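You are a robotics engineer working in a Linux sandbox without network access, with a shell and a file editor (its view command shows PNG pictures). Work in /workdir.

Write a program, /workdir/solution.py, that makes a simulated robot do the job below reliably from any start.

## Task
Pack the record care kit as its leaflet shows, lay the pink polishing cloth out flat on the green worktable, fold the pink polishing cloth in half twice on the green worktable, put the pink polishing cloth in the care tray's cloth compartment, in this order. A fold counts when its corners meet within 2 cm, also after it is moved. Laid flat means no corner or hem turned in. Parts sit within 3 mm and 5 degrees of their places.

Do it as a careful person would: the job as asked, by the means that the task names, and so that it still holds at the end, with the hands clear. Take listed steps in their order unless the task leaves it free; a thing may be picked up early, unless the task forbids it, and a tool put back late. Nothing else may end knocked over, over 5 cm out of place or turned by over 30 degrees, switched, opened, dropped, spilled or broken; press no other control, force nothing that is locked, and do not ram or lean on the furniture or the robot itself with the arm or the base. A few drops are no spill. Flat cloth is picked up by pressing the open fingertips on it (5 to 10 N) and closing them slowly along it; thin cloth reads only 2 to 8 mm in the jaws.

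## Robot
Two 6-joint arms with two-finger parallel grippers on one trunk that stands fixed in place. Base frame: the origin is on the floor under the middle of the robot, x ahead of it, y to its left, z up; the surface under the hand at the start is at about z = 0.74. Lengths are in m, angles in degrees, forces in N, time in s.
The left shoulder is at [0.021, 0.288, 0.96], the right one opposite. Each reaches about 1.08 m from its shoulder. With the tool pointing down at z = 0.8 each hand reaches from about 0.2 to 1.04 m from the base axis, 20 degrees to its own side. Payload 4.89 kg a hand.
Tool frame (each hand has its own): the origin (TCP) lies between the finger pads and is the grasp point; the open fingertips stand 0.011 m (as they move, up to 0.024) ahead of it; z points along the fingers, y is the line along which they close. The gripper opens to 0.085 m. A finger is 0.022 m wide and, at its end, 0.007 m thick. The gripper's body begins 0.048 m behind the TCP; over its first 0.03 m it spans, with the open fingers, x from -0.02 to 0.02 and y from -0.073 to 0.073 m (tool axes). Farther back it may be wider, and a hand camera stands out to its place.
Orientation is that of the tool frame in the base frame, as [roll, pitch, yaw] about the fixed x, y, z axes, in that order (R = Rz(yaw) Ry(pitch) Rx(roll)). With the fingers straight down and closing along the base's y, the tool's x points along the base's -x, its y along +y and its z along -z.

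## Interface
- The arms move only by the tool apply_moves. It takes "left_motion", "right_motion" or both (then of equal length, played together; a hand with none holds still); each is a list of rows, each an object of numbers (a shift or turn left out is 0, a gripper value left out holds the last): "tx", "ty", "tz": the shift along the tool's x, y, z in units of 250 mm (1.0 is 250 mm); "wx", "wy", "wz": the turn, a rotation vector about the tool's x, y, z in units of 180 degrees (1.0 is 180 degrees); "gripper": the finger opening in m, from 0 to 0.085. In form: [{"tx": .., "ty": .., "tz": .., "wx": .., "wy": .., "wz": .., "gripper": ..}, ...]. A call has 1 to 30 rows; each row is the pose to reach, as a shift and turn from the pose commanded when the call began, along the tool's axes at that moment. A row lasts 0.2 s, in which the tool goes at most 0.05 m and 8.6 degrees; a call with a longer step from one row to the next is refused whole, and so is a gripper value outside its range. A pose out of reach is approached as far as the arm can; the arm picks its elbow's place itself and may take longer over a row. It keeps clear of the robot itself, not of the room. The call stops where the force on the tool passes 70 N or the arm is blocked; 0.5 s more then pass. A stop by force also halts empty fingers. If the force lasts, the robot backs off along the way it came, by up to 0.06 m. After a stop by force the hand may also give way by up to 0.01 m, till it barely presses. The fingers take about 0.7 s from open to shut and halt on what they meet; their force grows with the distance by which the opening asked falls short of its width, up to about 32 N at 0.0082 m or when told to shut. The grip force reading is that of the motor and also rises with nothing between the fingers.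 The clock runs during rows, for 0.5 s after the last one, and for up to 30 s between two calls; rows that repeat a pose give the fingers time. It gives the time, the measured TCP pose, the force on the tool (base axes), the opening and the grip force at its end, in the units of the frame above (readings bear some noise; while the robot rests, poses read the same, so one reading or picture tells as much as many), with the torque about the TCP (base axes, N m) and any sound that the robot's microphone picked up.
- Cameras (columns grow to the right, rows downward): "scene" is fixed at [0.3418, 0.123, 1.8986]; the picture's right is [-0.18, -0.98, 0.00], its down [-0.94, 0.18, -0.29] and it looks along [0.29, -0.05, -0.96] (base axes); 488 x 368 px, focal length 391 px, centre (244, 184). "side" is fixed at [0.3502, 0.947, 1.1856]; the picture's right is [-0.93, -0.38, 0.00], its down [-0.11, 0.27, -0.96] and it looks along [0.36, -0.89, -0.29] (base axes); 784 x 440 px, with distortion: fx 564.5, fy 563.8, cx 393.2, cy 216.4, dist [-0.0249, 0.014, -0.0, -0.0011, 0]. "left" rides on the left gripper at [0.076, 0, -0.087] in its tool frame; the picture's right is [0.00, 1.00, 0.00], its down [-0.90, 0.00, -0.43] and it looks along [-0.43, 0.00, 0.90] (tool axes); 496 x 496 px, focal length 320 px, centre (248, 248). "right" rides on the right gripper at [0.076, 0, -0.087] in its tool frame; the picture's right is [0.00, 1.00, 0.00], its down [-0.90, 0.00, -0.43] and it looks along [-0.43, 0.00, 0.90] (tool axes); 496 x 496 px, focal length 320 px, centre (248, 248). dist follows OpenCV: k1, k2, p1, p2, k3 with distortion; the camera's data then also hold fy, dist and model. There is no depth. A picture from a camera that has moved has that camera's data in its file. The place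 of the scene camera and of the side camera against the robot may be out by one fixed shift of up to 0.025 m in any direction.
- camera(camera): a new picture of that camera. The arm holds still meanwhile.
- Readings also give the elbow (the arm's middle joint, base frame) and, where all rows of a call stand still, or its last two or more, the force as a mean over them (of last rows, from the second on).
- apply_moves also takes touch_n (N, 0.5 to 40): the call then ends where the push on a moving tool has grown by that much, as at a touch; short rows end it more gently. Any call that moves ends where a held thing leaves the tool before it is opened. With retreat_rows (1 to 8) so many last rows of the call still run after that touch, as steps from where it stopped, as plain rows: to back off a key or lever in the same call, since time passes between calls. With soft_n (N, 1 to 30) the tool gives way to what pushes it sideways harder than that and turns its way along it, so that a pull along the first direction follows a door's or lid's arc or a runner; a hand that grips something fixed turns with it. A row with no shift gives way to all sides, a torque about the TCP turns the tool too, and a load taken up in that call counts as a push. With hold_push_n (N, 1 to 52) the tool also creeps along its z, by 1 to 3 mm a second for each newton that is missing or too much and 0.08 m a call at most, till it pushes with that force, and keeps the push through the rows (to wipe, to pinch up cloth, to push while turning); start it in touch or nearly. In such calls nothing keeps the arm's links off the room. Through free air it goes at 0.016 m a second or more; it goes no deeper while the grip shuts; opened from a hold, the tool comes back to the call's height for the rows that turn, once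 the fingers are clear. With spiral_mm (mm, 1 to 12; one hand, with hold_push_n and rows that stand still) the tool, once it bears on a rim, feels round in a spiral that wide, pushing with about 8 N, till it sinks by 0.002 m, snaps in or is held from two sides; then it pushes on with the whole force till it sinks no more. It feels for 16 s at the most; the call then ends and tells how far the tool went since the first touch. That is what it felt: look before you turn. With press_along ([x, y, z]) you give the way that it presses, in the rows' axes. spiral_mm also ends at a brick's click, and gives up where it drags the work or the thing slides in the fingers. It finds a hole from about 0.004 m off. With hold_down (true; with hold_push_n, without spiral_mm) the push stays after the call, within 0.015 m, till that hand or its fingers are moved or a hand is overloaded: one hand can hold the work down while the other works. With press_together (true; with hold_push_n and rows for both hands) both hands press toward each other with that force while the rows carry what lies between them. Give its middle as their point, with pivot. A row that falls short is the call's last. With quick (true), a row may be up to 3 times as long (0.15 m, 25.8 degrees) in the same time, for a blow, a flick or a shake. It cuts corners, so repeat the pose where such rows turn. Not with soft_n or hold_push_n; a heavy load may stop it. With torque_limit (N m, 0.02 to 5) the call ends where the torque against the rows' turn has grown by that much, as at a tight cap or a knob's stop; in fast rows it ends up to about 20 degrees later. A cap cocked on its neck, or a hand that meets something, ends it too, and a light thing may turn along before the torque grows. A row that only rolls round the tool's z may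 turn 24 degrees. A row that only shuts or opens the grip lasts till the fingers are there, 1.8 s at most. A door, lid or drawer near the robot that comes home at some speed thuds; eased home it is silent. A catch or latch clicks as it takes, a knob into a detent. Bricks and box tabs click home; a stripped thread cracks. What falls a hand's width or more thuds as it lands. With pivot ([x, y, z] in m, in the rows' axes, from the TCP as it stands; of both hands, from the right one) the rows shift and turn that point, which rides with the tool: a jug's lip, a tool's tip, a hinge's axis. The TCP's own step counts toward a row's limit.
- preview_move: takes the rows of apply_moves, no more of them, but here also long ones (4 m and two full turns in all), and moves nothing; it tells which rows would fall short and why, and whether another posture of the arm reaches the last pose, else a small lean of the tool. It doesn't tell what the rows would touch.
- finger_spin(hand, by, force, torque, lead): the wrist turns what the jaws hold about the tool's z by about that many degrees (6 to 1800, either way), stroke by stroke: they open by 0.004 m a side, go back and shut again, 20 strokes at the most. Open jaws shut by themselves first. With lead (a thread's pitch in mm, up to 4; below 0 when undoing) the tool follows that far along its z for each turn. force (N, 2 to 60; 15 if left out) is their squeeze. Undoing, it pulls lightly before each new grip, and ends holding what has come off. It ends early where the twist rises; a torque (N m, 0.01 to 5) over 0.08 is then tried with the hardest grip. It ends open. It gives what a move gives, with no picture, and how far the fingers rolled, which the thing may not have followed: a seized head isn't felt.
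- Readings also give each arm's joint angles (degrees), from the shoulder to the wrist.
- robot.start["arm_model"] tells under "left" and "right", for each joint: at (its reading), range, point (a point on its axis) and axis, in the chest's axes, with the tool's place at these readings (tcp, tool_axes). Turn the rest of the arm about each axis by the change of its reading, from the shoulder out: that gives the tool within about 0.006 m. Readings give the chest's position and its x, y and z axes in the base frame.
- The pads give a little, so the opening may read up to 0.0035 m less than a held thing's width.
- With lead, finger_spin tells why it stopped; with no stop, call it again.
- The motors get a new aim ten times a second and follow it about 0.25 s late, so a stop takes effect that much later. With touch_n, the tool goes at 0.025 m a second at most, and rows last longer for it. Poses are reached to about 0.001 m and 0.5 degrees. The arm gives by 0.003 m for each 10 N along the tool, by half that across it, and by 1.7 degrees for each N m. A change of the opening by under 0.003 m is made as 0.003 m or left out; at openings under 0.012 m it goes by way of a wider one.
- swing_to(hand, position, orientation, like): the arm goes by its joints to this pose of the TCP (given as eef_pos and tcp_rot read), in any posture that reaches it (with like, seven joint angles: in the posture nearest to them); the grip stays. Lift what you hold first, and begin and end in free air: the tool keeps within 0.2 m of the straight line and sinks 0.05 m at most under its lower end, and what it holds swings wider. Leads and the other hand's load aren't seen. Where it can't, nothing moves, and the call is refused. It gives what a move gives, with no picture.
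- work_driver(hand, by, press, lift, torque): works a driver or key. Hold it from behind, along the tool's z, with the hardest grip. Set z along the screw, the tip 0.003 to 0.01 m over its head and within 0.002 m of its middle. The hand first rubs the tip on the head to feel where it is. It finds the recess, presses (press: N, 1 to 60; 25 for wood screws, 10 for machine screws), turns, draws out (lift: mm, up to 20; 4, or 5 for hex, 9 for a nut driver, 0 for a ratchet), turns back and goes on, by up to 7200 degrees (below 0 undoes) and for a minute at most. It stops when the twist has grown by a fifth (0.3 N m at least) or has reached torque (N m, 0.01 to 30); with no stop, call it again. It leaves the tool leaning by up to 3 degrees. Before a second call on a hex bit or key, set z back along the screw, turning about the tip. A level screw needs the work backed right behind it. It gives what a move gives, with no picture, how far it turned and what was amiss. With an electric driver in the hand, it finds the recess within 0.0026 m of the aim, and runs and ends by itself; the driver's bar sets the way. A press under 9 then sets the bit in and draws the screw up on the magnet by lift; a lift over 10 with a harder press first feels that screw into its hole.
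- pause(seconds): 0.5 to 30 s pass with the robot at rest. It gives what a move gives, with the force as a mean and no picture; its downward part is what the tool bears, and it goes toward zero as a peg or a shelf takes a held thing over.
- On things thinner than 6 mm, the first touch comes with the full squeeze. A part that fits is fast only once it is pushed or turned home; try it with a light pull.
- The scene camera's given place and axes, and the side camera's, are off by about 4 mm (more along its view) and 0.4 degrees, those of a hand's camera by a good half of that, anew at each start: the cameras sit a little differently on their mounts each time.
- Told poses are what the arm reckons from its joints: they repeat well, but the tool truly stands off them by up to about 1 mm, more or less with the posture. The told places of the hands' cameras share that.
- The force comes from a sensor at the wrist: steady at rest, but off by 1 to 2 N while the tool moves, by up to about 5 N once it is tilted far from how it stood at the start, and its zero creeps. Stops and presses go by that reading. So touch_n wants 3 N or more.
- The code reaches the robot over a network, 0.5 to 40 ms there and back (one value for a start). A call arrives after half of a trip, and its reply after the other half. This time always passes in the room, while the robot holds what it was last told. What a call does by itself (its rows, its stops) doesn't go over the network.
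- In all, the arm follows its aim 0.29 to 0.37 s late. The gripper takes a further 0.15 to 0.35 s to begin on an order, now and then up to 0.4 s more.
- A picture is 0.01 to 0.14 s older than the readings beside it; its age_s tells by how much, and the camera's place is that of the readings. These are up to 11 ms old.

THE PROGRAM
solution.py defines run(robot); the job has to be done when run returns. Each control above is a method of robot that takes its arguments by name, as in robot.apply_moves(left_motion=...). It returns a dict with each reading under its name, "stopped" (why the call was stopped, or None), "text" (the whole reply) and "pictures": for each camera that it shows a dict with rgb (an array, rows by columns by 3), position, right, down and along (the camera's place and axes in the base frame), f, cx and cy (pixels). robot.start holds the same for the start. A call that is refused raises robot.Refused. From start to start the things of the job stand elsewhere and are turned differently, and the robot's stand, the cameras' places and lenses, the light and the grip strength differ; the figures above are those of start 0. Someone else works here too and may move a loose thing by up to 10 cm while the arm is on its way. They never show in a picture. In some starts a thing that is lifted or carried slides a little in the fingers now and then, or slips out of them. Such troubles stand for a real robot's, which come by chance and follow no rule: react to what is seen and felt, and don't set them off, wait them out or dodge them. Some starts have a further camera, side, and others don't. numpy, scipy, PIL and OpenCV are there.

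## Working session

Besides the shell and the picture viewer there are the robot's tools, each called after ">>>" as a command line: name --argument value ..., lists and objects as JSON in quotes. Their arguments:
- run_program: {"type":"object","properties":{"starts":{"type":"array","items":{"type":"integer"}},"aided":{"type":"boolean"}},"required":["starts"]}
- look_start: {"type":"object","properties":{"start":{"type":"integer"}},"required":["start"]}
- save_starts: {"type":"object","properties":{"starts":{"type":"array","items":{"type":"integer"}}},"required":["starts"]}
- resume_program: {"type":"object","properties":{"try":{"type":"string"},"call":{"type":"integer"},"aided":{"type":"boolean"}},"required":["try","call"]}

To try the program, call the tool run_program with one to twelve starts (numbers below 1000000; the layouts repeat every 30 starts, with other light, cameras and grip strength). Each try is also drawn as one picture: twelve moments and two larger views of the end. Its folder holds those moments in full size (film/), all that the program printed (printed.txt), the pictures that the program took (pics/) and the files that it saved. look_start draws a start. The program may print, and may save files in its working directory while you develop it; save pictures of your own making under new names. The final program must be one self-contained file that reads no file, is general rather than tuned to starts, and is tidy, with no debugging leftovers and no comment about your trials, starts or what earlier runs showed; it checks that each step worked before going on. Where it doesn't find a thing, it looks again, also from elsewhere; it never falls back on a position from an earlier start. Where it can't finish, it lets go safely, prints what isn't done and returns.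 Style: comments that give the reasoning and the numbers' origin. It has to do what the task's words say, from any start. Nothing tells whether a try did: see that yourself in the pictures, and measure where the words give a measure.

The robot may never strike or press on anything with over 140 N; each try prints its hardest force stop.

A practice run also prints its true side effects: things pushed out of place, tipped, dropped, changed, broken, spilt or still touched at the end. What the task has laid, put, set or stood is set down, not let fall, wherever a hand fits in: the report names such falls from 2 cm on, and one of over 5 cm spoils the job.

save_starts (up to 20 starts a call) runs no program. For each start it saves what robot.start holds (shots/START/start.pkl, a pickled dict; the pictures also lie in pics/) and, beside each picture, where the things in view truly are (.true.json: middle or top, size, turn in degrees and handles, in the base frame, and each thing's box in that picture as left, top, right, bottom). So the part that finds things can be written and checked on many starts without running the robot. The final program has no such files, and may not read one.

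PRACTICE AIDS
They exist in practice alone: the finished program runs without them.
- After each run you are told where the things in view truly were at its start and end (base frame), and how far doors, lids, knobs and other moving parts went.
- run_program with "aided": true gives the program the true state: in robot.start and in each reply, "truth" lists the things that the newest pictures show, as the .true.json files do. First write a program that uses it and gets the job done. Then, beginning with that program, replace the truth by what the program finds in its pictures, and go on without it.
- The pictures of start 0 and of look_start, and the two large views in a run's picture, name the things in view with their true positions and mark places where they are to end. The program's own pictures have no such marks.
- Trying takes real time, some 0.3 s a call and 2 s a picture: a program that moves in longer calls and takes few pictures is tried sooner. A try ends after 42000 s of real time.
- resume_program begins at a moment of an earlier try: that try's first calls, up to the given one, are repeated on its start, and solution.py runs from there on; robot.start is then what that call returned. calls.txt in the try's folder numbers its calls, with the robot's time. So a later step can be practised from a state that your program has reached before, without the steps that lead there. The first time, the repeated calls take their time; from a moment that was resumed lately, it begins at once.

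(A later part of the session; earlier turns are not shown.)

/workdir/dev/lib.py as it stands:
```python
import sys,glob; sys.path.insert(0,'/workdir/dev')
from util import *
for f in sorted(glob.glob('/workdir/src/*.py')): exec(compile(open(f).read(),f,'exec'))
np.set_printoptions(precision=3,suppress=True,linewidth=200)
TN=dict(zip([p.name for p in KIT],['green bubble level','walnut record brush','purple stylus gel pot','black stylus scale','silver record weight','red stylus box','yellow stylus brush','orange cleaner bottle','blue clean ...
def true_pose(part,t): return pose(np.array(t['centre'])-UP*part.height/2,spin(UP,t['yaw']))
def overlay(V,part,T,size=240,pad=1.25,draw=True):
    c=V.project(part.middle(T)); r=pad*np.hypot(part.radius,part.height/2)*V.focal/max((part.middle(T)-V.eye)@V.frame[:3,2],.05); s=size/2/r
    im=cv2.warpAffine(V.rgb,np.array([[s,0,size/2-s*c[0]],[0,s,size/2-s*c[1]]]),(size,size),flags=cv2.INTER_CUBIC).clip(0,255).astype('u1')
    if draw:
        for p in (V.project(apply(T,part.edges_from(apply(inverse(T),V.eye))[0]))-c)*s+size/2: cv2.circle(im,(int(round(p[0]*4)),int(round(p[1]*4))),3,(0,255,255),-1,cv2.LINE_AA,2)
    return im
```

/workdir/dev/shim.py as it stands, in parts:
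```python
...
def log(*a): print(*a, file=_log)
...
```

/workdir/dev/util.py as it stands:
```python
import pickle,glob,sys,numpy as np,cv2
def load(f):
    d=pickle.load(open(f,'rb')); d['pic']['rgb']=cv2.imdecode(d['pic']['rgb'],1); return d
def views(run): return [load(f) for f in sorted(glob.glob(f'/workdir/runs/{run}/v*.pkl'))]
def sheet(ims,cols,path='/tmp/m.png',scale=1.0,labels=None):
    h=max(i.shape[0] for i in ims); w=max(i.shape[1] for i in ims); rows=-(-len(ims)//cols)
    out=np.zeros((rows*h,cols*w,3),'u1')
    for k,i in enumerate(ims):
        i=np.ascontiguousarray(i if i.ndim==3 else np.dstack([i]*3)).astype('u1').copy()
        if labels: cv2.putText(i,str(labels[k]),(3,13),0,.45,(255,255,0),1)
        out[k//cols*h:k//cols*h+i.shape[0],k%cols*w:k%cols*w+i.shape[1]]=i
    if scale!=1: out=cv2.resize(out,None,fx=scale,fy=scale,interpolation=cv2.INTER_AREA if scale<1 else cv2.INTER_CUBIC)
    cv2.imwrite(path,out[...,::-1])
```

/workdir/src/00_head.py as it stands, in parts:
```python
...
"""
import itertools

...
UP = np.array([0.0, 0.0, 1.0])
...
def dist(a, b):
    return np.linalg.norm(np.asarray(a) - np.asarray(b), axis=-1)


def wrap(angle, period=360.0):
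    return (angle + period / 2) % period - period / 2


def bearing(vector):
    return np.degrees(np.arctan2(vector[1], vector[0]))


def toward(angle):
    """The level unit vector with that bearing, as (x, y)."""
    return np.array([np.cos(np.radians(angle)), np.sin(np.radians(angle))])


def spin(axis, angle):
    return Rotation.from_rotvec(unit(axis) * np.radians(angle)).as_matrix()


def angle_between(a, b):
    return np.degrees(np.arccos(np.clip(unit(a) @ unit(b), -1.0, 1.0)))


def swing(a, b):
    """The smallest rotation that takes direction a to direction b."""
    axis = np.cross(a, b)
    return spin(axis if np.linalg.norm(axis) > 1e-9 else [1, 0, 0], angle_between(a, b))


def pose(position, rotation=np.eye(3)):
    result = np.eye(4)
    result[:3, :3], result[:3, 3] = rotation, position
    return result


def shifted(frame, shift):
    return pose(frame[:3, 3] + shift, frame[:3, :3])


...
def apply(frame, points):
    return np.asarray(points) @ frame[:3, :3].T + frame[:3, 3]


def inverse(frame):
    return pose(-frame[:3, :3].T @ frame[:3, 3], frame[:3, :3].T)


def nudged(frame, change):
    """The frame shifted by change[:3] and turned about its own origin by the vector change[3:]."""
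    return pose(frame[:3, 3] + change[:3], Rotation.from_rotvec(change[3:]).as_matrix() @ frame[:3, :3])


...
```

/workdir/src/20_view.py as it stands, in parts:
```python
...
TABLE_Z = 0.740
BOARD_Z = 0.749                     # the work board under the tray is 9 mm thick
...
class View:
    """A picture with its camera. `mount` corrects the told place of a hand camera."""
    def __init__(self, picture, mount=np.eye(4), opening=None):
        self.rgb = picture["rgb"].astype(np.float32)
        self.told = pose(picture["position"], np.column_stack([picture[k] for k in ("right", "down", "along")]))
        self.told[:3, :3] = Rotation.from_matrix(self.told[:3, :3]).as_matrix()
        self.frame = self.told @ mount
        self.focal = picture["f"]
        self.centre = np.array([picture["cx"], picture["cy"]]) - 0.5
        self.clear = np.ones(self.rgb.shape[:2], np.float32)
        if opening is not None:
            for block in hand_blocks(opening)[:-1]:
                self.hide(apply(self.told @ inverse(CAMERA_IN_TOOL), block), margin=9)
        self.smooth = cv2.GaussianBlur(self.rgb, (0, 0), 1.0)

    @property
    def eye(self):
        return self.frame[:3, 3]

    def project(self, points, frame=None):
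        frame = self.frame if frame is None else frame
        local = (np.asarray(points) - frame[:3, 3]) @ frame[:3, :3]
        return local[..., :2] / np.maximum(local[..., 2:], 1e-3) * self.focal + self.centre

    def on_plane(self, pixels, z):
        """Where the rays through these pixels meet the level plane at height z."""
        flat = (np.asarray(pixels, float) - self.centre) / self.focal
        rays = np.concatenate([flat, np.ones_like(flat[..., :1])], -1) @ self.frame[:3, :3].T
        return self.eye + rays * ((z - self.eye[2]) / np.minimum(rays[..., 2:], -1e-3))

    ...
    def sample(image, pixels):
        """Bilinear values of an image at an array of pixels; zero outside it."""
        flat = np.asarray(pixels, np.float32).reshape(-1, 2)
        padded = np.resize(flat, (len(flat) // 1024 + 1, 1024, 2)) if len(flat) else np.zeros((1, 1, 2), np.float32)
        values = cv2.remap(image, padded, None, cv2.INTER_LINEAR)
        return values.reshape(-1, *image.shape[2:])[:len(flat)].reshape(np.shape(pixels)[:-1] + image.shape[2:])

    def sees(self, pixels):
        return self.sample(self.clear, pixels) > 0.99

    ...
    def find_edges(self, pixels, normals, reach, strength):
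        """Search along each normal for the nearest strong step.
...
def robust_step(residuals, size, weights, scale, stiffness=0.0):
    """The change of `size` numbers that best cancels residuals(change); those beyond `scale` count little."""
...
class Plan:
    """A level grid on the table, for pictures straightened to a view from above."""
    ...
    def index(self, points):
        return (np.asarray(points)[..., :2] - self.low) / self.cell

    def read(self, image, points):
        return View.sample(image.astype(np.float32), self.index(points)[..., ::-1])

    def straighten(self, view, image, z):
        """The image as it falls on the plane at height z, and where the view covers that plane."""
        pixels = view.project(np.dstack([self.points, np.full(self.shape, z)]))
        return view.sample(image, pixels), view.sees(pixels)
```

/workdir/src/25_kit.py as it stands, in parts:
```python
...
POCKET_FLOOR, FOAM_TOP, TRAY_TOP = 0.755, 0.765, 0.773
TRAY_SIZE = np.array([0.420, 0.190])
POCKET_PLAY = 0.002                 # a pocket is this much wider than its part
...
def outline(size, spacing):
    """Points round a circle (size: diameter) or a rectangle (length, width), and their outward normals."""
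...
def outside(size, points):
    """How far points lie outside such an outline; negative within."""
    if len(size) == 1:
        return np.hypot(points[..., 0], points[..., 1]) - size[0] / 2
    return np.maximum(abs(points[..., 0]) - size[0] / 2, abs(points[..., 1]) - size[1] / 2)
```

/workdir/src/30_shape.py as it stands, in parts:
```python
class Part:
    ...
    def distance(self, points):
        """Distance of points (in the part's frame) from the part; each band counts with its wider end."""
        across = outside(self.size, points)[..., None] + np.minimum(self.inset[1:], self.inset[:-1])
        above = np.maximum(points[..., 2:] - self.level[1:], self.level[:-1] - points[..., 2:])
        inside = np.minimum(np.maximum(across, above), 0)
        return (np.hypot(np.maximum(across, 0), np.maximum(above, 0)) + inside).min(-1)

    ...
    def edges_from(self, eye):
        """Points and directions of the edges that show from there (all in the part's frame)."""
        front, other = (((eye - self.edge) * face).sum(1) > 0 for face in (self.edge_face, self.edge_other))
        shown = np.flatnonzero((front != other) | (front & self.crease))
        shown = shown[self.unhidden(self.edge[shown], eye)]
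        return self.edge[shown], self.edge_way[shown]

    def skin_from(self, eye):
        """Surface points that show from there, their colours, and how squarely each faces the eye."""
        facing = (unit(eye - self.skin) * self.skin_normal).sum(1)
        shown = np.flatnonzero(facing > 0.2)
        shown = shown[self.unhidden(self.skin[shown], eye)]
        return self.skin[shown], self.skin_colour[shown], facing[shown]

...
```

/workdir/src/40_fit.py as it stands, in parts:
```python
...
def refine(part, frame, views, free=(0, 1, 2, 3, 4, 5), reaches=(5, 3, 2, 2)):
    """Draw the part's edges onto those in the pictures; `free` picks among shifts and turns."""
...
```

View /tmp/m.png

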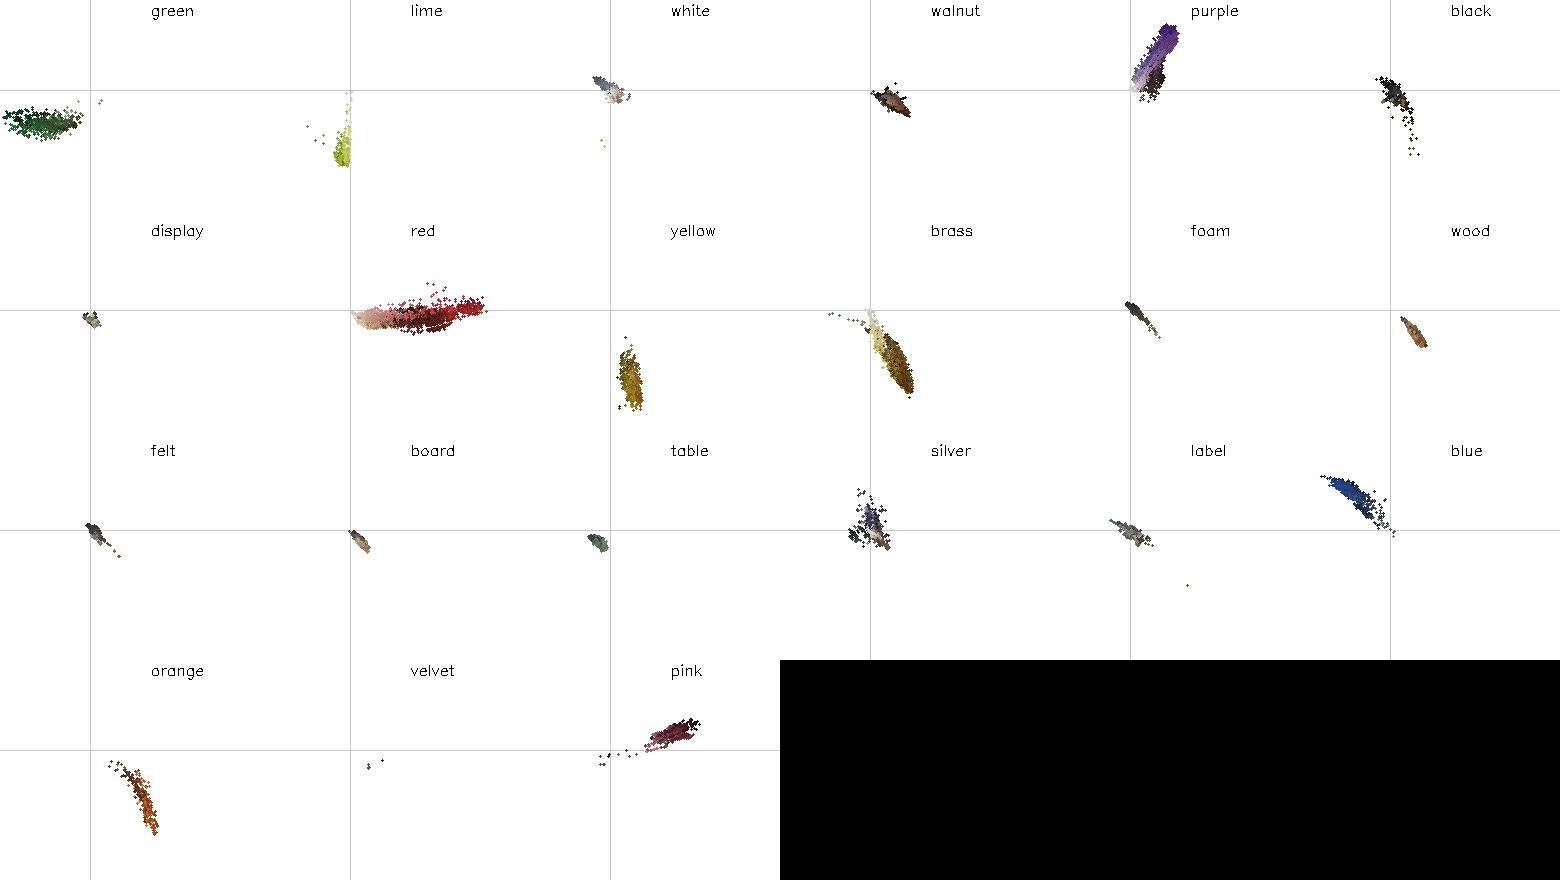

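```bash
cd /workdir && cat > dev/coltab.py <<'E'
import pickle,numpy as np
S=pickle.load(open('/tmp/colstat.pkl','rb')); rng=np.random.default_rng(0)
for k,l in S.items():
    c=np.vstack([v[rng.integers(len(v),size=min(len(v),60))] for _,v in l]); l=np.log(c+10); f=np.c_[l[:,0]-l[:,1],l[:,2]-l[:,1],l.mean(1)]
    w=np.ones(len(f))
    for _ in range(10):
        m=w@f/w.sum(); C=(f-m).T@((f-m)*w[:,None])/w.sum(); d=np.einsum('ij,jk,ik->i',f-m,np.linalg.inv(C),f-m); w=9/(6+d)
    s=np.sqrt(np.diag(C)); L=m[2]-(m[0]+m[1])/3
    print('    "%s": ((%d, %d, %d), (%.2f, %.2f, %.2f), %.1f),'%(k,*np.exp(L+np.array([m[0],0,m[1]]))-10,*s,C[0,1]/s[0]/s[1]))
E
python dev/coltab.py
```

```text
    "green": ((54, 98, 56), (0.16, 0.08, 0.27), -0.1),
    "lime": ((186, 201, 74), (0.04, 0.13, 0.17), 0.2),
    "white": ((181, 175, 173), (0.04, 0.05, 0.22), -0.6),
    "walnut": ((100, 72, 57), (0.05, 0.05, 0.30), -0.8),
    "purple": ((111, 80, 135), (0.12, 0.25, 0.37), 0.9),
    "black": ((43, 38, 35), (0.05, 0.08, 0.35), -0.8),
    "display": ((142, 141, 118), (0.03, 0.04, 0.24), -0.7),
    "red": ((156, 83, 72), (0.32, 0.07, 0.56), 0.3),
    "yellow": ((152, 118, 34), (0.04, 0.15, 0.15), -0.4),
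    "brass": ((119, 84, 31), (0.07, 0.16, 0.30), -0.8),
    "foam": ((78, 73, 71), (0.04, 0.04, 0.15), -0.9),
    "wood": ((164, 120, 80), (0.04, 0.06, 0.18), -0.8),
    "felt": ((79, 73, 72), (0.03, 0.04, 0.14), -0.8),
    "board": ((170, 149, 122), (0.03, 0.04, 0.19), -0.8),
    "table": ((119, 136, 113), (0.03, 0.04, 0.17), -0.7),
    "silver": ((123, 116, 113), (0.05, 0.09, 0.49), -0.5),
    "label": ((121, 118, 111), (0.06, 0.06, 0.24), -0.6),
    "blue": ((42, 71, 131), (0.10, 0.10, 0.19), -0.8),
    "orange": ((146, 77, 34), (0.09, 0.23, 0.25), -0.9),
    "velvet": ((101, 80, 61), (0.05, 0.03, 0.23), 1.0),
    "pink": ((118, 52, 70), (0.09, 0.06, 0.32), 0.5),
```

```bash
cd /workdir && cat > src/18_colour.py <<'E'
# ------------------------------------------------------------------------------------------------
# Colours
# ------------------------------------------------------------------------------------------------

# Each surface's usual RGB; the spread of log(R/G), log(B/G) and log brightness; and the correlation
# of the first two. Sampled from hand-camera pictures in varied light, shade and glare.
COLOURS = {
    "table": ((117, 136, 114), (0.04, 0.05, 0.22), -0.7),
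    "board": ((168, 148, 123), (0.04, 0.05, 0.22), -0.8),
    "wood": ((160, 117, 78), (0.04, 0.07, 0.25), -0.8),
    "foam": ((78, 73, 71), (0.04, 0.05, 0.18), -0.8),
    "pink": ((135, 60, 80), (0.12, 0.08, 0.35), 0.5),
    "green": ((54, 98, 56), (0.16, 0.09, 0.30), -0.1),
    "lime": ((186, 201, 74), (0.05, 0.16, 0.20), 0.2),
    "walnut": ((100, 72, 57), (0.06, 0.06, 0.32), -0.7),
    "velvet": ((50, 30, 30), (0.12, 0.08, 0.35), 0.0),
    "purple": ((105, 70, 135), (0.12, 0.23, 0.38), 0.8),
    "black": ((40, 36, 34), (0.05, 0.08, 0.35), -0.7),
    "display": ((146, 145, 121), (0.04, 0.05, 0.26), -0.7),
    "silver": ((135, 128, 130), (0.05, 0.10, 0.45), -0.5),
    "red": ((156, 65, 58), (0.30, 0.08, 0.50), 0.3),
    "yellow": ((152, 120, 34), (0.05, 0.16, 0.22), -0.4),
    "orange": ((160, 82, 34), (0.09, 0.20, 0.28), -0.8),
    "blue": ((42, 71, 131), (0.11, 0.12, 0.25), -0.8),
    "brass": ((128, 90, 32), (0.08, 0.17, 0.36), -0.7),
    "white": ((181, 175, 173), (0.05, 0.06, 0.25), -0.6),
    "label": ((130, 127, 120), (0.06, 0.07, 0.28), -0.6),
}
COLOUR_NAMES = list(COLOURS)
GROUNDS = ("table", "board", "wood", "foam")


def colour_odds():
    """For each RGB (6 bits a channel) and surface: the chance that it is that one and not the ground."""
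    def features(rgb):
        red, green, blue = np.log(np.asarray(rgb, np.float32) + 10).T
        return np.stack([red - green, blue - green, (red + green + blue) / 3], -1)

    grid = features(np.indices((64, 64, 64)).reshape(3, -1).T * 4 + 2)
    density = {}
    for name, (rgb, spread, correlation) in COLOURS.items():
        a, b, light = ((grid - features(rgb)) / spread).T
        away = (a * a - 2 * correlation * a * b + b * b) / (1 - correlation ** 2) + light ** 2
        # Student's t with 6 degrees of freedom: glare and shade make long tails.
        density[name] = 0.07 * (1 + away / 6) ** -4.5 / (np.prod(spread) * np.sqrt(1 - correlation ** 2))
    ground = sum(density[name] for name in GROUNDS) + 0.2      # the constant stands for anything else
    return np.column_stack([density[name] / (ground + density[name] * (name not in GROUNDS))
                            for name in COLOURS]).astype(np.float32)


ODDS = colour_odds()


E
sed -i '/^COLOUR_NAMES = \[.green/d' src/25_kit.py
python - <<'E'
s=open('/workdir/src/20_view.py').read()
s=s.replace('''        self.smooth = cv2.GaussianBlur(self.rgb, (0, 0), 1.0)

''','''        self.smooth = cv2.GaussianBlur(self.rgb, (0, 0), 1.0)
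        self.code = ((self.smooth.astype(np.int32) >> 2) @ [4096, 64, 1]).astype(np.int32)

    def odds(self, name):
        return ODDS[self.code, COLOUR_NAMES.index(name)]

    @functools.cached_property
    def grain(self):
        """Edge directions as doubled-angle vectors, of length 1 on a clear edge: sharp, and spread out."""
        across, down = (cv2.Sobel(self.smooth, -1, *order) / 8 for order in ((1, 0), (0, 1)))
        field = np.dstack([(across ** 2 - down ** 2).mean(2), (2 * across * down).mean(2)])
        strength = np.linalg.norm(field, axis=2, keepdims=True)
        field /= strength + 0.5 * cv2.GaussianBlur(strength, (0, 0), 3.0)[..., None] + 3.0 ** 2
        return field, cv2.GaussianBlur(field, (0, 0), 1.5)

''')
open('/workdir/src/20_view.py','w').write(s)
s=open('/workdir/src/00_head.py').read()
s=s.replace('import itertools','import functools\nimport itertools')
open('/workdir/src/00_head.py','w').write(s)
E
cat > src/42_tray.py <<'E'
# ------------------------------------------------------------------------------------------------
# Finding the tray
# ------------------------------------------------------------------------------------------------

# The tray's two dark bays as (middle along it, size, height of the bay's floor).
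FOAM_BAY = (0.084, np.array([0.240, 0.178]), FOAM_TOP)
CLOTH_BAY = (-0.121, np.array([0.166, 0.178]), POCKET_FLOOR)
WORK_AREA = ((0.15, -0.75), (1.00, 0.80))       # what the two hands reach of the table


def tray_recesses(filled):
    """Each recess whose outline shows: its frame, size, floor and rim height, and +1 if its floor is the dark side."""
    pockets = [(part.pocket, part.size + POCKET_PLAY, POCKET_FLOOR, FOAM_TOP, -1)
               for part in KIT if part not in filled]
    return pockets + [(pose([x, 0, 0]), size, floor, TRAY_TOP, 1) for x, size, floor in (FOAM_BAY, CLOTH_BAY)]


def match_tray(frame, view, reach, filled):
    """Like match_edges, for the borders between the tray's light wood and its dark foam."""
    eye = apply(inverse(frame), view.eye)
    points, outwards, signs, trust = [], [], [], []
    for place, size, floor, rim, sign in tray_recesses(filled):
        ring, outward = outline(size, 0.005 if sign < 0 else 0.008)
        ring, outward = apply(place, np.insert(ring, 2, 0, axis=1)), np.insert(outward, 2, 0, axis=1) @ place[:3, :3].T
        # On the near side the rim hides the wall; on the far side the border is the wall's foot.
        near = ((eye - ring) * outward).sum(1) > 0
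        ring[:, 2], other = np.where(near, rim, floor), np.where(near, floor, rim)
        through = ring + (eye - ring) * ((other - ring[:, 2]) / (eye[2] - ring[:, 2]))[:, None]
        shown = outside(size, apply(inverse(place), through)) < 1e-4
        points.append(ring[shown])
        outwards.append(outward[shown])
        signs.append(np.full(shown.sum(), sign))
        trust.append(np.where(near | (sign < 0), 1.0, 0.3)[shown])     # a wooden wall in shade gives a weak step
    points, outwards, signs, trust = map(np.concatenate, (points, outwards, signs, trust))
    pixels, normals = view.normals(apply(frame, points), np.cross(UP, outwards) @ frame[:3, :3].T)
    outward_pixels = view.project(apply(frame, points + 0.001 * outwards)) - pixels
    normals *= (np.sign((outward_pixels * normals).sum(1)) * signs)[:, None]
    found, weight = view.find_edges(pixels, normals, reach, lambda steps: steps @ [0.8, 0.0, -0.5])
    return points, found, normals, weight * trust, view.sees(pixels) * trust


def refine_tray(frame, views, filled=(), reaches=(7, 4, 3, 2, 2), mount=None):
    """Fit the tray's place to the views, and with `mount` the camera's seat on the hand as well.

    Returns the tray's frame, the mount, and the share of the borders in view that were met.
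    """
    for reach in reaches:
        matches = [match_tray(frame, view, reach, filled) for view in views]

        def moved(change):
            return (nudged(frame, np.array([change[0], change[1], 0, 0, 0, change[2]])),
                    None if mount is None else nudged(mount, change[3:]))

        def residuals(change):
            trial, seat = moved(change)
            return np.concatenate([
                ((view.project(apply(trial, points), None if seat is None else view.told @ seat) - found) * normals).sum(1)
                for view, (points, found, normals, _, _) in zip(views, matches)])

        size = 3 if mount is None else 9
        weights = np.concatenate([match[3] for match in matches])
        change = robust_step(residuals, size, weights, reach / 4, np.array([1e4, 1e4, 1e2, *[1e4] * 3, *[1e3] * 3])[:size])
        met = weights @ (abs(residuals(change)) < 1.0) / max(sum(match[4].sum() for match in matches), 25.0)
        frame, mount = moved(change)
        for view in views if mount is not None else ():
            view.frame = view.told @ mount
    return frame, mount, met


def search_tray(views, filled=(), near=None):
    """Slide and turn a drawing of the tray (light wood, dark foam) over the straightened views."""
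    plan = Plan(*WORK_AREA, 0.003)
    total, cover = np.zeros((2, *plan.shape), np.float32)
    for view in views:
        image, seen = plan.straighten(view, view.odds("wood") + 0.3 * view.odds("board") - view.odds("foam"), 0.764)
        total, cover = total + image * seen, cover + seen
    image = total / np.maximum(cover, 1)
    stencil = Plan((-0.246, -0.246), (0.247, 0.247), plan.cell)
    drawing = np.where(outside(TRAY_SIZE, stencil.points) < 0, 1.5, 0.0)
    for x, size, _ in (FOAM_BAY, CLOTH_BAY):
        drawing[outside(size, stencil.points - [x, 0]) < 0] = -1
    for part in KIT:
        within = outside(part.size, (stencil.points - part.pocket[:2, 3]) @ part.pocket[:2, :2]) < 0
        drawing[within] = 0 if part in filled else 1.5
    middle = tuple(stencil.index([0, 0]))
    padded = np.pad(image, int(middle[0]))
    best = []
    for yaw in np.arange(0, 360, 4.0) if near is None else bearing(near[:2, 0]) + np.arange(-48, 49, 4.0):
        turned = cv2.warpAffine(drawing.astype(np.float32), cv2.getRotationMatrix2D(middle, yaw, 1), stencil.shape)
        scores = cv2.matchTemplate(padded, turned, cv2.TM_CCORR)
        cell = np.unravel_index(scores.argmax(), scores.shape)
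        best.append((scores.max(), yaw, plan.place(cell)))
    _, yaw, place = max(best, key=lambda entry: entry[0])
    return pose([*place, 0], spin(UP, yaw))


E
cat > src/44_search.py <<'E'
# ------------------------------------------------------------------------------------------------
# Finding the parts
# ------------------------------------------------------------------------------------------------

def likeness(part, frame, views, shifts=np.zeros((1, 3)), sharp=True):
    """How well the views show the part there, for each shift: colours plus edges, each up to about 1."""
    total, cover = 0.0, 0.0
    for view in views:
        eye = apply(inverse(frame), view.eye)
        points, colours, facing = (values[::1 if sharp else 3] for values in part.skin_from(eye))
        pixels = view.project(apply(frame, points) + shifts[:, None])
        column, row = np.moveaxis(np.clip(np.rint(pixels).astype(int), 0, len(view.code) - 1), -1, 0)
        seen = view.sees(pixels) * facing
        colour = (ODDS[view.code[row, column], colours] * seen).sum(1) / facing.sum()
        points, ways = (values[::1 if sharp else 2] for values in part.edges_from(eye))
        normal = view.normals(apply(frame, points), ways @ frame[:3, :3].T)[1]
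        pixels = view.project(apply(frame, points) + shifts[:, None])
        doubled = np.column_stack([normal[:, 0] ** 2 - normal[:, 1] ** 2, 2 * normal[:, 0] * normal[:, 1]])
        edges = ((view.sample(view.grain[0 if sharp else 1], pixels) * doubled).sum(-1) * view.sees(pixels)).mean(1)
        total, cover = total + colour + 2 * edges, cover + seen.sum(1) / facing.sum()
    return total / np.maximum(cover, 0.7)


def resting(part, place, rotation, ground):
    """The part's frame with its middle over that place and its lowest point on the ground."""
    middle = UP * part.height / 2
    rise = -((part.edge - middle) @ rotation[2]).min()
    return pose(np.array([*place[:2], ground + rise]) - rotation @ middle, rotation)


def attitudes(part, tumbled):
    """Ways in which the part may rest: standing, and if `tumbled` lying or upside down."""
    headings = [spin(UP, yaw) for yaw in np.arange(0, 360, 15.0)]
    distinct = headings[:1] if part.round else headings if part.marks else headings[:12]
    if not tumbled:
        return distinct
    sides = [spin([0, 1, 0], 90)] if part.round else [spin([1, 0, 0], 90)]
    return ([heading @ side for side in sides for heading in headings]
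            + [heading @ spin([1, 0, 0], 180) for heading in distinct[:12]])


def square_of_shifts(span, step):
    steps = np.arange(-span, span + step / 2, step)
    return np.array([(x, y, 0) for x in steps for y in steps])


def slide(part, frames, views, shifts):
    """Each frame at its best shift, as (score, frame), best first."""
    results = []
    for frame in frames:
        scores = likeness(part, frame, views, shifts, sharp=False)
        results.append((scores.max(), shifted(frame, shifts[scores.argmax()])))
    return sorted(results, key=lambda result: -result[0])


def plausible_score(part, frame, views, grounds):
    """Likeness, less a toll for floating, sinking or leaning."""
    lowest = apply(frame, part.edge)[:, 2].min()
    astray = max(min(grounds) - 0.002 - lowest, lowest - max(grounds) - 0.002, 0)
    tilt = angle_between(frame[:3, 2], UP)
    return likeness(part, frame, views)[0] - 20 * astray - 0.03 * (tilt > 6) - 0.04 * (tilt > 45)


def fit_part(part, frames, views, grounds):
    """The best pose near one of these frames. A part may lean on an edge, so tilts are tried too."""
    nearby = square_of_shifts(0.004, 0.002)
    ranked = slide(part, frames, views, nearby)[:3]
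    middle = part.middle(ranked[0][1])
    level = swing(ranked[0][1][:3, 2], UP) @ ranked[0][1][:3, :3]
    if angle_between(ranked[0][1][:3, 2], UP) < 45:
        leaning = [resting(part, middle, spin([*toward(heading), 0], tilt) @ level, min(grounds))
                   for tilt in ((13, 26) if part.radius < 0.025 else (13,)) for heading in range(0, 360, 45)]
        ranked += slide(part, leaning, views, nearby)[:2]
    fits = [refine(part, frame, views, reaches=(4, 3, 2, 2)) for _, frame in ranked]
    # The same pose set square on each ground: most parts stand so, and it leaves fewer unknowns.
    fits += [refine(part, resting(part, middle, level, ground), views, (0, 1, 5), (4, 2, 2)) for ground in grounds]
    return max(((plausible_score(part, frame, views, grounds), frame) for frame in fits), key=lambda fit: fit[0])


def colour_peaks(part, views, plan, allowed, count):
    """The places on the table whose colours are most like the part's."""
    names = [name for name in set(part.colours) if name not in ("white", "label", "velvet")]
    names = names if part.name != "stylus brush" else ["yellow"]
    total, cover = np.zeros((2, *plan.shape), np.float32)
    for view in views:
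        image, seen = plan.straighten(view, np.max([view.odds(name) for name in names], 0), BOARD_Z + 0.02)
        total, cover = total + image * seen, cover + seen
    heat = cv2.GaussianBlur(total / np.maximum(cover, 1) * allowed, (0, 0), 0.3 * part.size.min() / plan.cell)
    peaks = []
    while len(peaks) < count and heat.max() > max(0.12, 0.5 * (peaks[0][0] if peaks else 0)):
        peaks.append((heat.max(), plan.place(np.unravel_index(heat.argmax(), plan.shape))))
        heat[dist(plan.points, peaks[-1][1]) < part.radius + 0.012] = 0
    return [place for _, place in peaks]


def grounds_at(place, tray):
    """The heights on which something may rest there."""
    beyond = outside(TRAY_SIZE, apply(inverse(tray), [*place[:2], 0]))
    return (TABLE_Z, BOARD_Z) if beyond > 0.01 else (BOARD_Z, POCKET_FLOOR, FOAM_TOP)


def table_outline(views, plan):
    """Where the table top is: the hull of everything green that lies at its height."""
    green = np.zeros(plan.shape, bool)
    for view in views:
        image, seen = plan.straighten(view, view.odds("table"), TABLE_Z)
        green |= ndimage.binary_opening(seen & (image > 0.7), iterations=3)
    mask = np.zeros(plan.shape, np.uint8)
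    if green.any():
        cv2.fillConvexPoly(mask, cv2.convexHull(np.argwhere(green)[:, ::-1].astype(np.int32)), 1)
    return mask > 0


def search_parts(parts, views, tray, known):
    """Look for these parts all over the views. Two parts can't share a place, so the best fits go first."""
    plan = Plan(*WORK_AREA, 0.003)
    allowed = table_outline(views, plan)
    ground = np.dstack([plan.points, np.full(plan.shape, BOARD_Z + 0.015)])
    for other, frame in known.items():
        allowed &= other.distance(apply(inverse(frame), ground)) > 0.003
    sightings = []
    for part in parts:
        for place in colour_peaks(part, views, plan, allowed, 3):
            grounds = grounds_at(place, tray)
            shifts = square_of_shifts(0.012 + 0.25 * max(part.height, part.size.max()), 0.003)
            for tumbled in (False, True):
                frames = [resting(part, place, rotation, np.mean(grounds)) for rotation in attitudes(part, tumbled)]
                ranked = slide(part, frames, views, shifts)
                score, frame = fit_part(part, [frame for _, frame in ranked[:3]], views, grounds)
                sightings.append((score, part, frame))
                if score > SURE:
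                    break
            if score > SURE:
                break
    found = {}
    for score, part, frame in sorted(sightings, key=lambda sighting: -sighting[0]):
        free = all(other.distance(apply(inverse(there), part.middle(frame))) > 0.3 * part.size.min()
                   for other, there in {**known, **found}.items())
        if score > DOUBTFUL and part not in found and free:
            found[part] = frame
    return found


SURE, DOUBTFUL = 1.5, 0.8


E
cat > dev/v1.py <<'E'
from lib import *
import time
M=pickle.load(open('mounts.pkl','rb'))
ims=[];lab=[]
for r in M:
    vs=views(r); mk=lambda v,m=np.eye(4):View(v['pic'],m,v['last']['right_finger_gap'])
    O=[mk(v) for v in vs if v['tag'].startswith('over')]; t0=time.time()
    T=search_tray(O); t=vs[0]['all']['record care tray']; T2,_,met=refine_tray(T,O)
    C=O+[mk(v) for v in vs if v['tag'].startswith('tray')]
    T3,mount,met3=refine_tray(T2,C,mount=np.eye(4))
    print(r,[((x[:2,3]-t['centre'][:2])*1000).round(1).tolist()+[round(float(wrap(bearing(x[:2,0])-t['yaw'])),1)] for x in(T,T2,T3)],'met %.2f %.2f'%(met,met3),(mount[:3,3]*1000).round(1),'%.1fs'%(time.time()-t0)); t0=time.time()
    M[r]=mount
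    F=search_parts(KIT,O,T3,{}); print('  search %.1fs'%(time.time()-t0))
    for p in KIT:
        t=vs[0]['all'].get(TN[p.name]) or vs[-1]['all'][TN[p.name]]
        if p not in F: print('   MISSING',p.name); continue
        s='   %-16s %.2f'%(p.name,likeness(p,F[p],O)[0])+' err %s tilt %.0f/%d'%(((p.middle(F[p])-t['centre'])*1000).round().astype(int),angle_between(F[p][:3,2],UP),t['tilt'])
        c=[v for v in vs if v['tag'].startswith(TN[p.name])]; t=c[-1]['all'][TN[p.name]]; C=[mk(v,mount) for v in c]
        sc,G=fit_part(p,[F[p]],C,grounds_at(F[p][:3,3],T3))
        print(s,'| close %.2f'%sc,((p.middle(G)-t['centre'])*1000).round(1),'tilt %.1f'%angle_between(G[:3,2],UP),'' if p.round else 'yaw %.1f'%wrap(bearing(G[:2,0])-t['yaw'],180))
pickle.dump(M,open('mounts.pkl','wb'))
E
cd dev; python v1.py
```

```text
013_start0 [[1.0, 2.0, 2.0], [3.4, 2.5, 0.3], [1.1, -0.3, 0.0]] met 0.73 0.68 [-1.8 -0.6 -0.3] 0.4s
  search 2.2s
   bubble level     1.72 err [ 1  2 -3] tilt 5/0 | close 2.20 [ 1.   0.6 -0.9] tilt 0.8 
   record brush     2.05 err [ 1  0 -2] tilt 2/0 | close 1.74 [ 1.7 -1.  -3.4] tilt 2.7 yaw 0.3
   gel pot          2.26 err [ 2  0 -3] tilt 2/0 | close 2.16 [ 2.7  0.9 -3.7] tilt 3.0 
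   stylus scale     1.59 err [163 358  15] tilt 82/0 | close 0.00 [158.8 354.5  -0.5] tilt 0.0 yaw -89.1
   record weight    1.60 err [ 1  1 -3] tilt 2/0 | close 1.27 [0.5 0.6 0. ] tilt 0.0 
   stylus box       1.73 err [ 2  1 -3] tilt 2/0 | close 1.84 [ 1.5  1.  -2.4] tilt 0.6 yaw 0.2
   stylus brush     1.58 err [ 1  2 -4] tilt 3/0 | close 1.97 [ 1.3  1.  -0.5] tilt 0.0 
   orange bottle    1.78 err [ 2  0 -2] tilt 1/0 | close 1.83 [ 1.3  0.7 -0. ] tilt 0.9 
   blue bottle      2.01 err [0 4 3] tilt 12/0 | close 1.85 [ 0.6  1.4 -0.8] tilt 0.0 
   spindle adapter  2.05 err [ 2  0 -3] tilt 3/0 | close 2.03 [0.8 1.  0.2] tilt 1.1 
013_start8 [[-4.0, -1.0, 2.0], [-1.6, -1.7, -0.3], [-0.3, 0.1, -0.1]] met 0.64 0.69 [-0.8  0.5 -3.1] 0.3s
  search 5.3s
   bubble level     1.88 err [-1  1 -1] tilt 21/24 | close 2.20 [-1.2  0.4 -0.1] tilt 22.3 
   record brush     2.06 err [-1  1 -1] tilt 2/0 | close 1.91 [ 0.6  0.7 -2.5] tilt 0.6 yaw 0.2
   gel pot          2.32 err [-1  1 -2] tilt 2/0 | close 2.20 [ 0.1  1.1 -2.7] tilt 1.5 
   stylus scale     1.02 err [266 421  11] tilt 82/15 | close 0.00 [262.2 417.    1.5] tilt 0.0 yaw -21.3
   record weight    1.50 err [  9  -1 -12] tilt 177/17 | close 0.92 [3.8 2.  2. ] tilt 0.0 
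   stylus box       1.60 err [0 1 0] tilt 2/0 | close 1.75 [-0.2  0.6 -1.5] tilt 1.7 yaw -0.7
   stylus brush     1.05 err [ 211 -634   -6] tilt 175/0 | close 0.00 [ 207.2 -638.5   -9.5] tilt 0.0 
   MISSING orange bottle
   blue bottle      1.64 err [ 0  2 -2] tilt 91/90 | close 1.66 [-0.8  1.2 -1.1] tilt 88.6 
   spindle adapter  1.67 err [ 234 -344   -3] tilt 37/0 | close 0.00 [ 229.9 -348.3   -9. ] tilt 0.0 
013_start13 [[-3.0, 4.0, 2.0], [-1.5, 2.8, -0.0], [-0.0, -0.1, -0.0]] met 0.52 0.75 [-0.8 -1.  -6.5] 0.4s
  search 3.3s
   bubble level     2.01 err [0 1 0] tilt 0/0 | close 2.26 [-0.2  0.2 -1.1] tilt 1.5 
   record brush     1.92 err [0 1 0] tilt 1/0 | close 1.95 [ 1.6  1.7 -3.6] tilt 2.4 yaw 1.3
   gel pot          2.35 err [ 0  1 -1] tilt 1/0 | close 2.25 [ 0.4  0.8 -2.1] tilt 1.2 
   stylus scale     1.13 err [263 429  15] tilt 88/17 | close 0.00 [259.5 424.9   3.5] tilt 0.0 yaw -1.5
   record weight    1.82 err [ 0  1 -1] tilt 1/0 | close 1.32 [-0.1  0.6 -1. ] tilt 0.2 
   stylus box       1.69 err [0 1 0] tilt 0/0 | close 1.94 [ 0.9  0.  -2.9] tilt 0.5 yaw -0.6
   stylus brush     1.58 err [ 0  1 -1] tilt 0/0 | close 2.08 [-0.   0.7 -0.5] tilt 0.0 
   orange bottle    2.01 err [0 1 0] tilt 0/0 | close 1.95 [-0.4  1.2  0.2] tilt 0.0 
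   blue bottle      2.14 err [ 1  1 -2] tilt 3/0 | close 2.18 [-0.  -0.  -1.6] tilt 0.4 
   spindle adapter  2.07 err [0 1 0] tilt 0/0 | close 2.11 [0.1 0.8 0.4] tilt 1.3 
013_start27 [[6.0, -1.0, 2.0], [6.0, -2.0, -0.0], [1.0, -0.1, 0.0]] met 0.70 0.74 [0.5 0.1 3. ] 0.4s
  search 3.1s
   bubble level     2.00 err [ 0  1 -1] tilt 30/32 | close 1.97 [ 0.5  0.8 -0.1] tilt 30.5 
   record brush     2.03 err [1 1 0] tilt 0/0 | close 1.93 [ 2.7  1.3 -4. ] tilt 1.1 yaw -0.3
   gel pot          2.35 err [ 1  1 -1] tilt 0/0 | close 2.12 [ 1.2  0.8 -1.9] tilt 1.3 
   stylus scale     1.30 err [255 270  21] tilt 95/10 | close 0.00 [251.3 265.6   3.5] tilt 0.0 yaw -39.8
   record weight    1.94 err [1 1 0] tilt 0/0 | close 1.18 [ 1.2  1.  -1.5] tilt 0.4 
   stylus box       1.73 err [1 1 0] tilt 0/0 | close 1.67 [ 1.6  0.6 -2.5] tilt 0.7 yaw 0.0
   stylus brush     1.16 err [ 223 -666  -20] tilt 97/0 | close 0.00 [ 219.  -669.8   -9.5] tilt 0.0 
   orange bottle    1.90 err [1 0 0] tilt 0/0 | close 1.96 [0.9 0.9 1. ] tilt 1.0 
   blue bottle      2.12 err [ 1  0 -1] tilt 0/0 | close 2.22 [ 1.   0.2 -1.6] tilt 0.3 
   spindle adapter  1.96 err [ 1  0 -1] tilt 1/0 | close 2.08 [1.  0.7 0.1] tilt 1.1 
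013_start12 [[0.0, 0.0, 1.0], [-0.3, 1.6, -0.2], [0.6, 1.3, -0.3]] met 0.78 0.72 [-0.3 -1.7  1.1] 0.4s
  search 4.1s
   bubble level     1.99 err [0 0 1] tilt 3/0 | close 2.18 [ 0.3 -0.5 -1. ] tilt 1.9 
   record brush     2.10 err [0 0 0] tilt 5/0 | close 1.30 [-12.  -56.3  -0.2] tilt 0.0 yaw 0.4
   gel pot          2.36 err [ 0  0 -1] tilt 1/0 | close 2.27 [ 0.2 -0.2 -2.3] tilt 1.2 
   stylus scale     0.96 err [304 -59   1] tilt 176/0 | close 0.00 [300.4 -63.5  -0.5] tilt 0.0 yaw -69.5
   record weight    1.57 err [-2  1 -9] tilt 0/0 | close 1.16 [ 0.1 -0.1 -0.8] tilt 0.9 
   MISSING stylus box
   stylus brush     0.89 err [ 257 -680   -5] tilt 9/0 | close 0.00 [ 252.7 -684.2   -9.5] tilt 0.0 
   orange bottle    1.84 err [1 0 0] tilt 0/0 | close 1.84 [ 0.8 -0.1 -1.3] tilt 0.6 
   blue bottle      1.86 err [ 0  0 -2] tilt 0/0 | close 2.05 [ 0.6 -0.3 -2.2] tilt 0.2 
   spindle adapter  1.51 err [ 220 -417   -1] tilt 26/0 | close 0.00 [ 215.6 -420.7   -9. ] tilt 0.0 
```

```bash
cd /workdir/dev; python - <<'E'
from lib import *
ims=[]
for r in('013_start8','013_start12','013_start27'):
    ims+=[v['pic']['rgb'] for v in views(r) if v['tag'].startswith('over')]
sheet([ims[i] for i in(0,2,4,1,3,5)],3,scale=1.0)
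E
```

```text
(no output)
```

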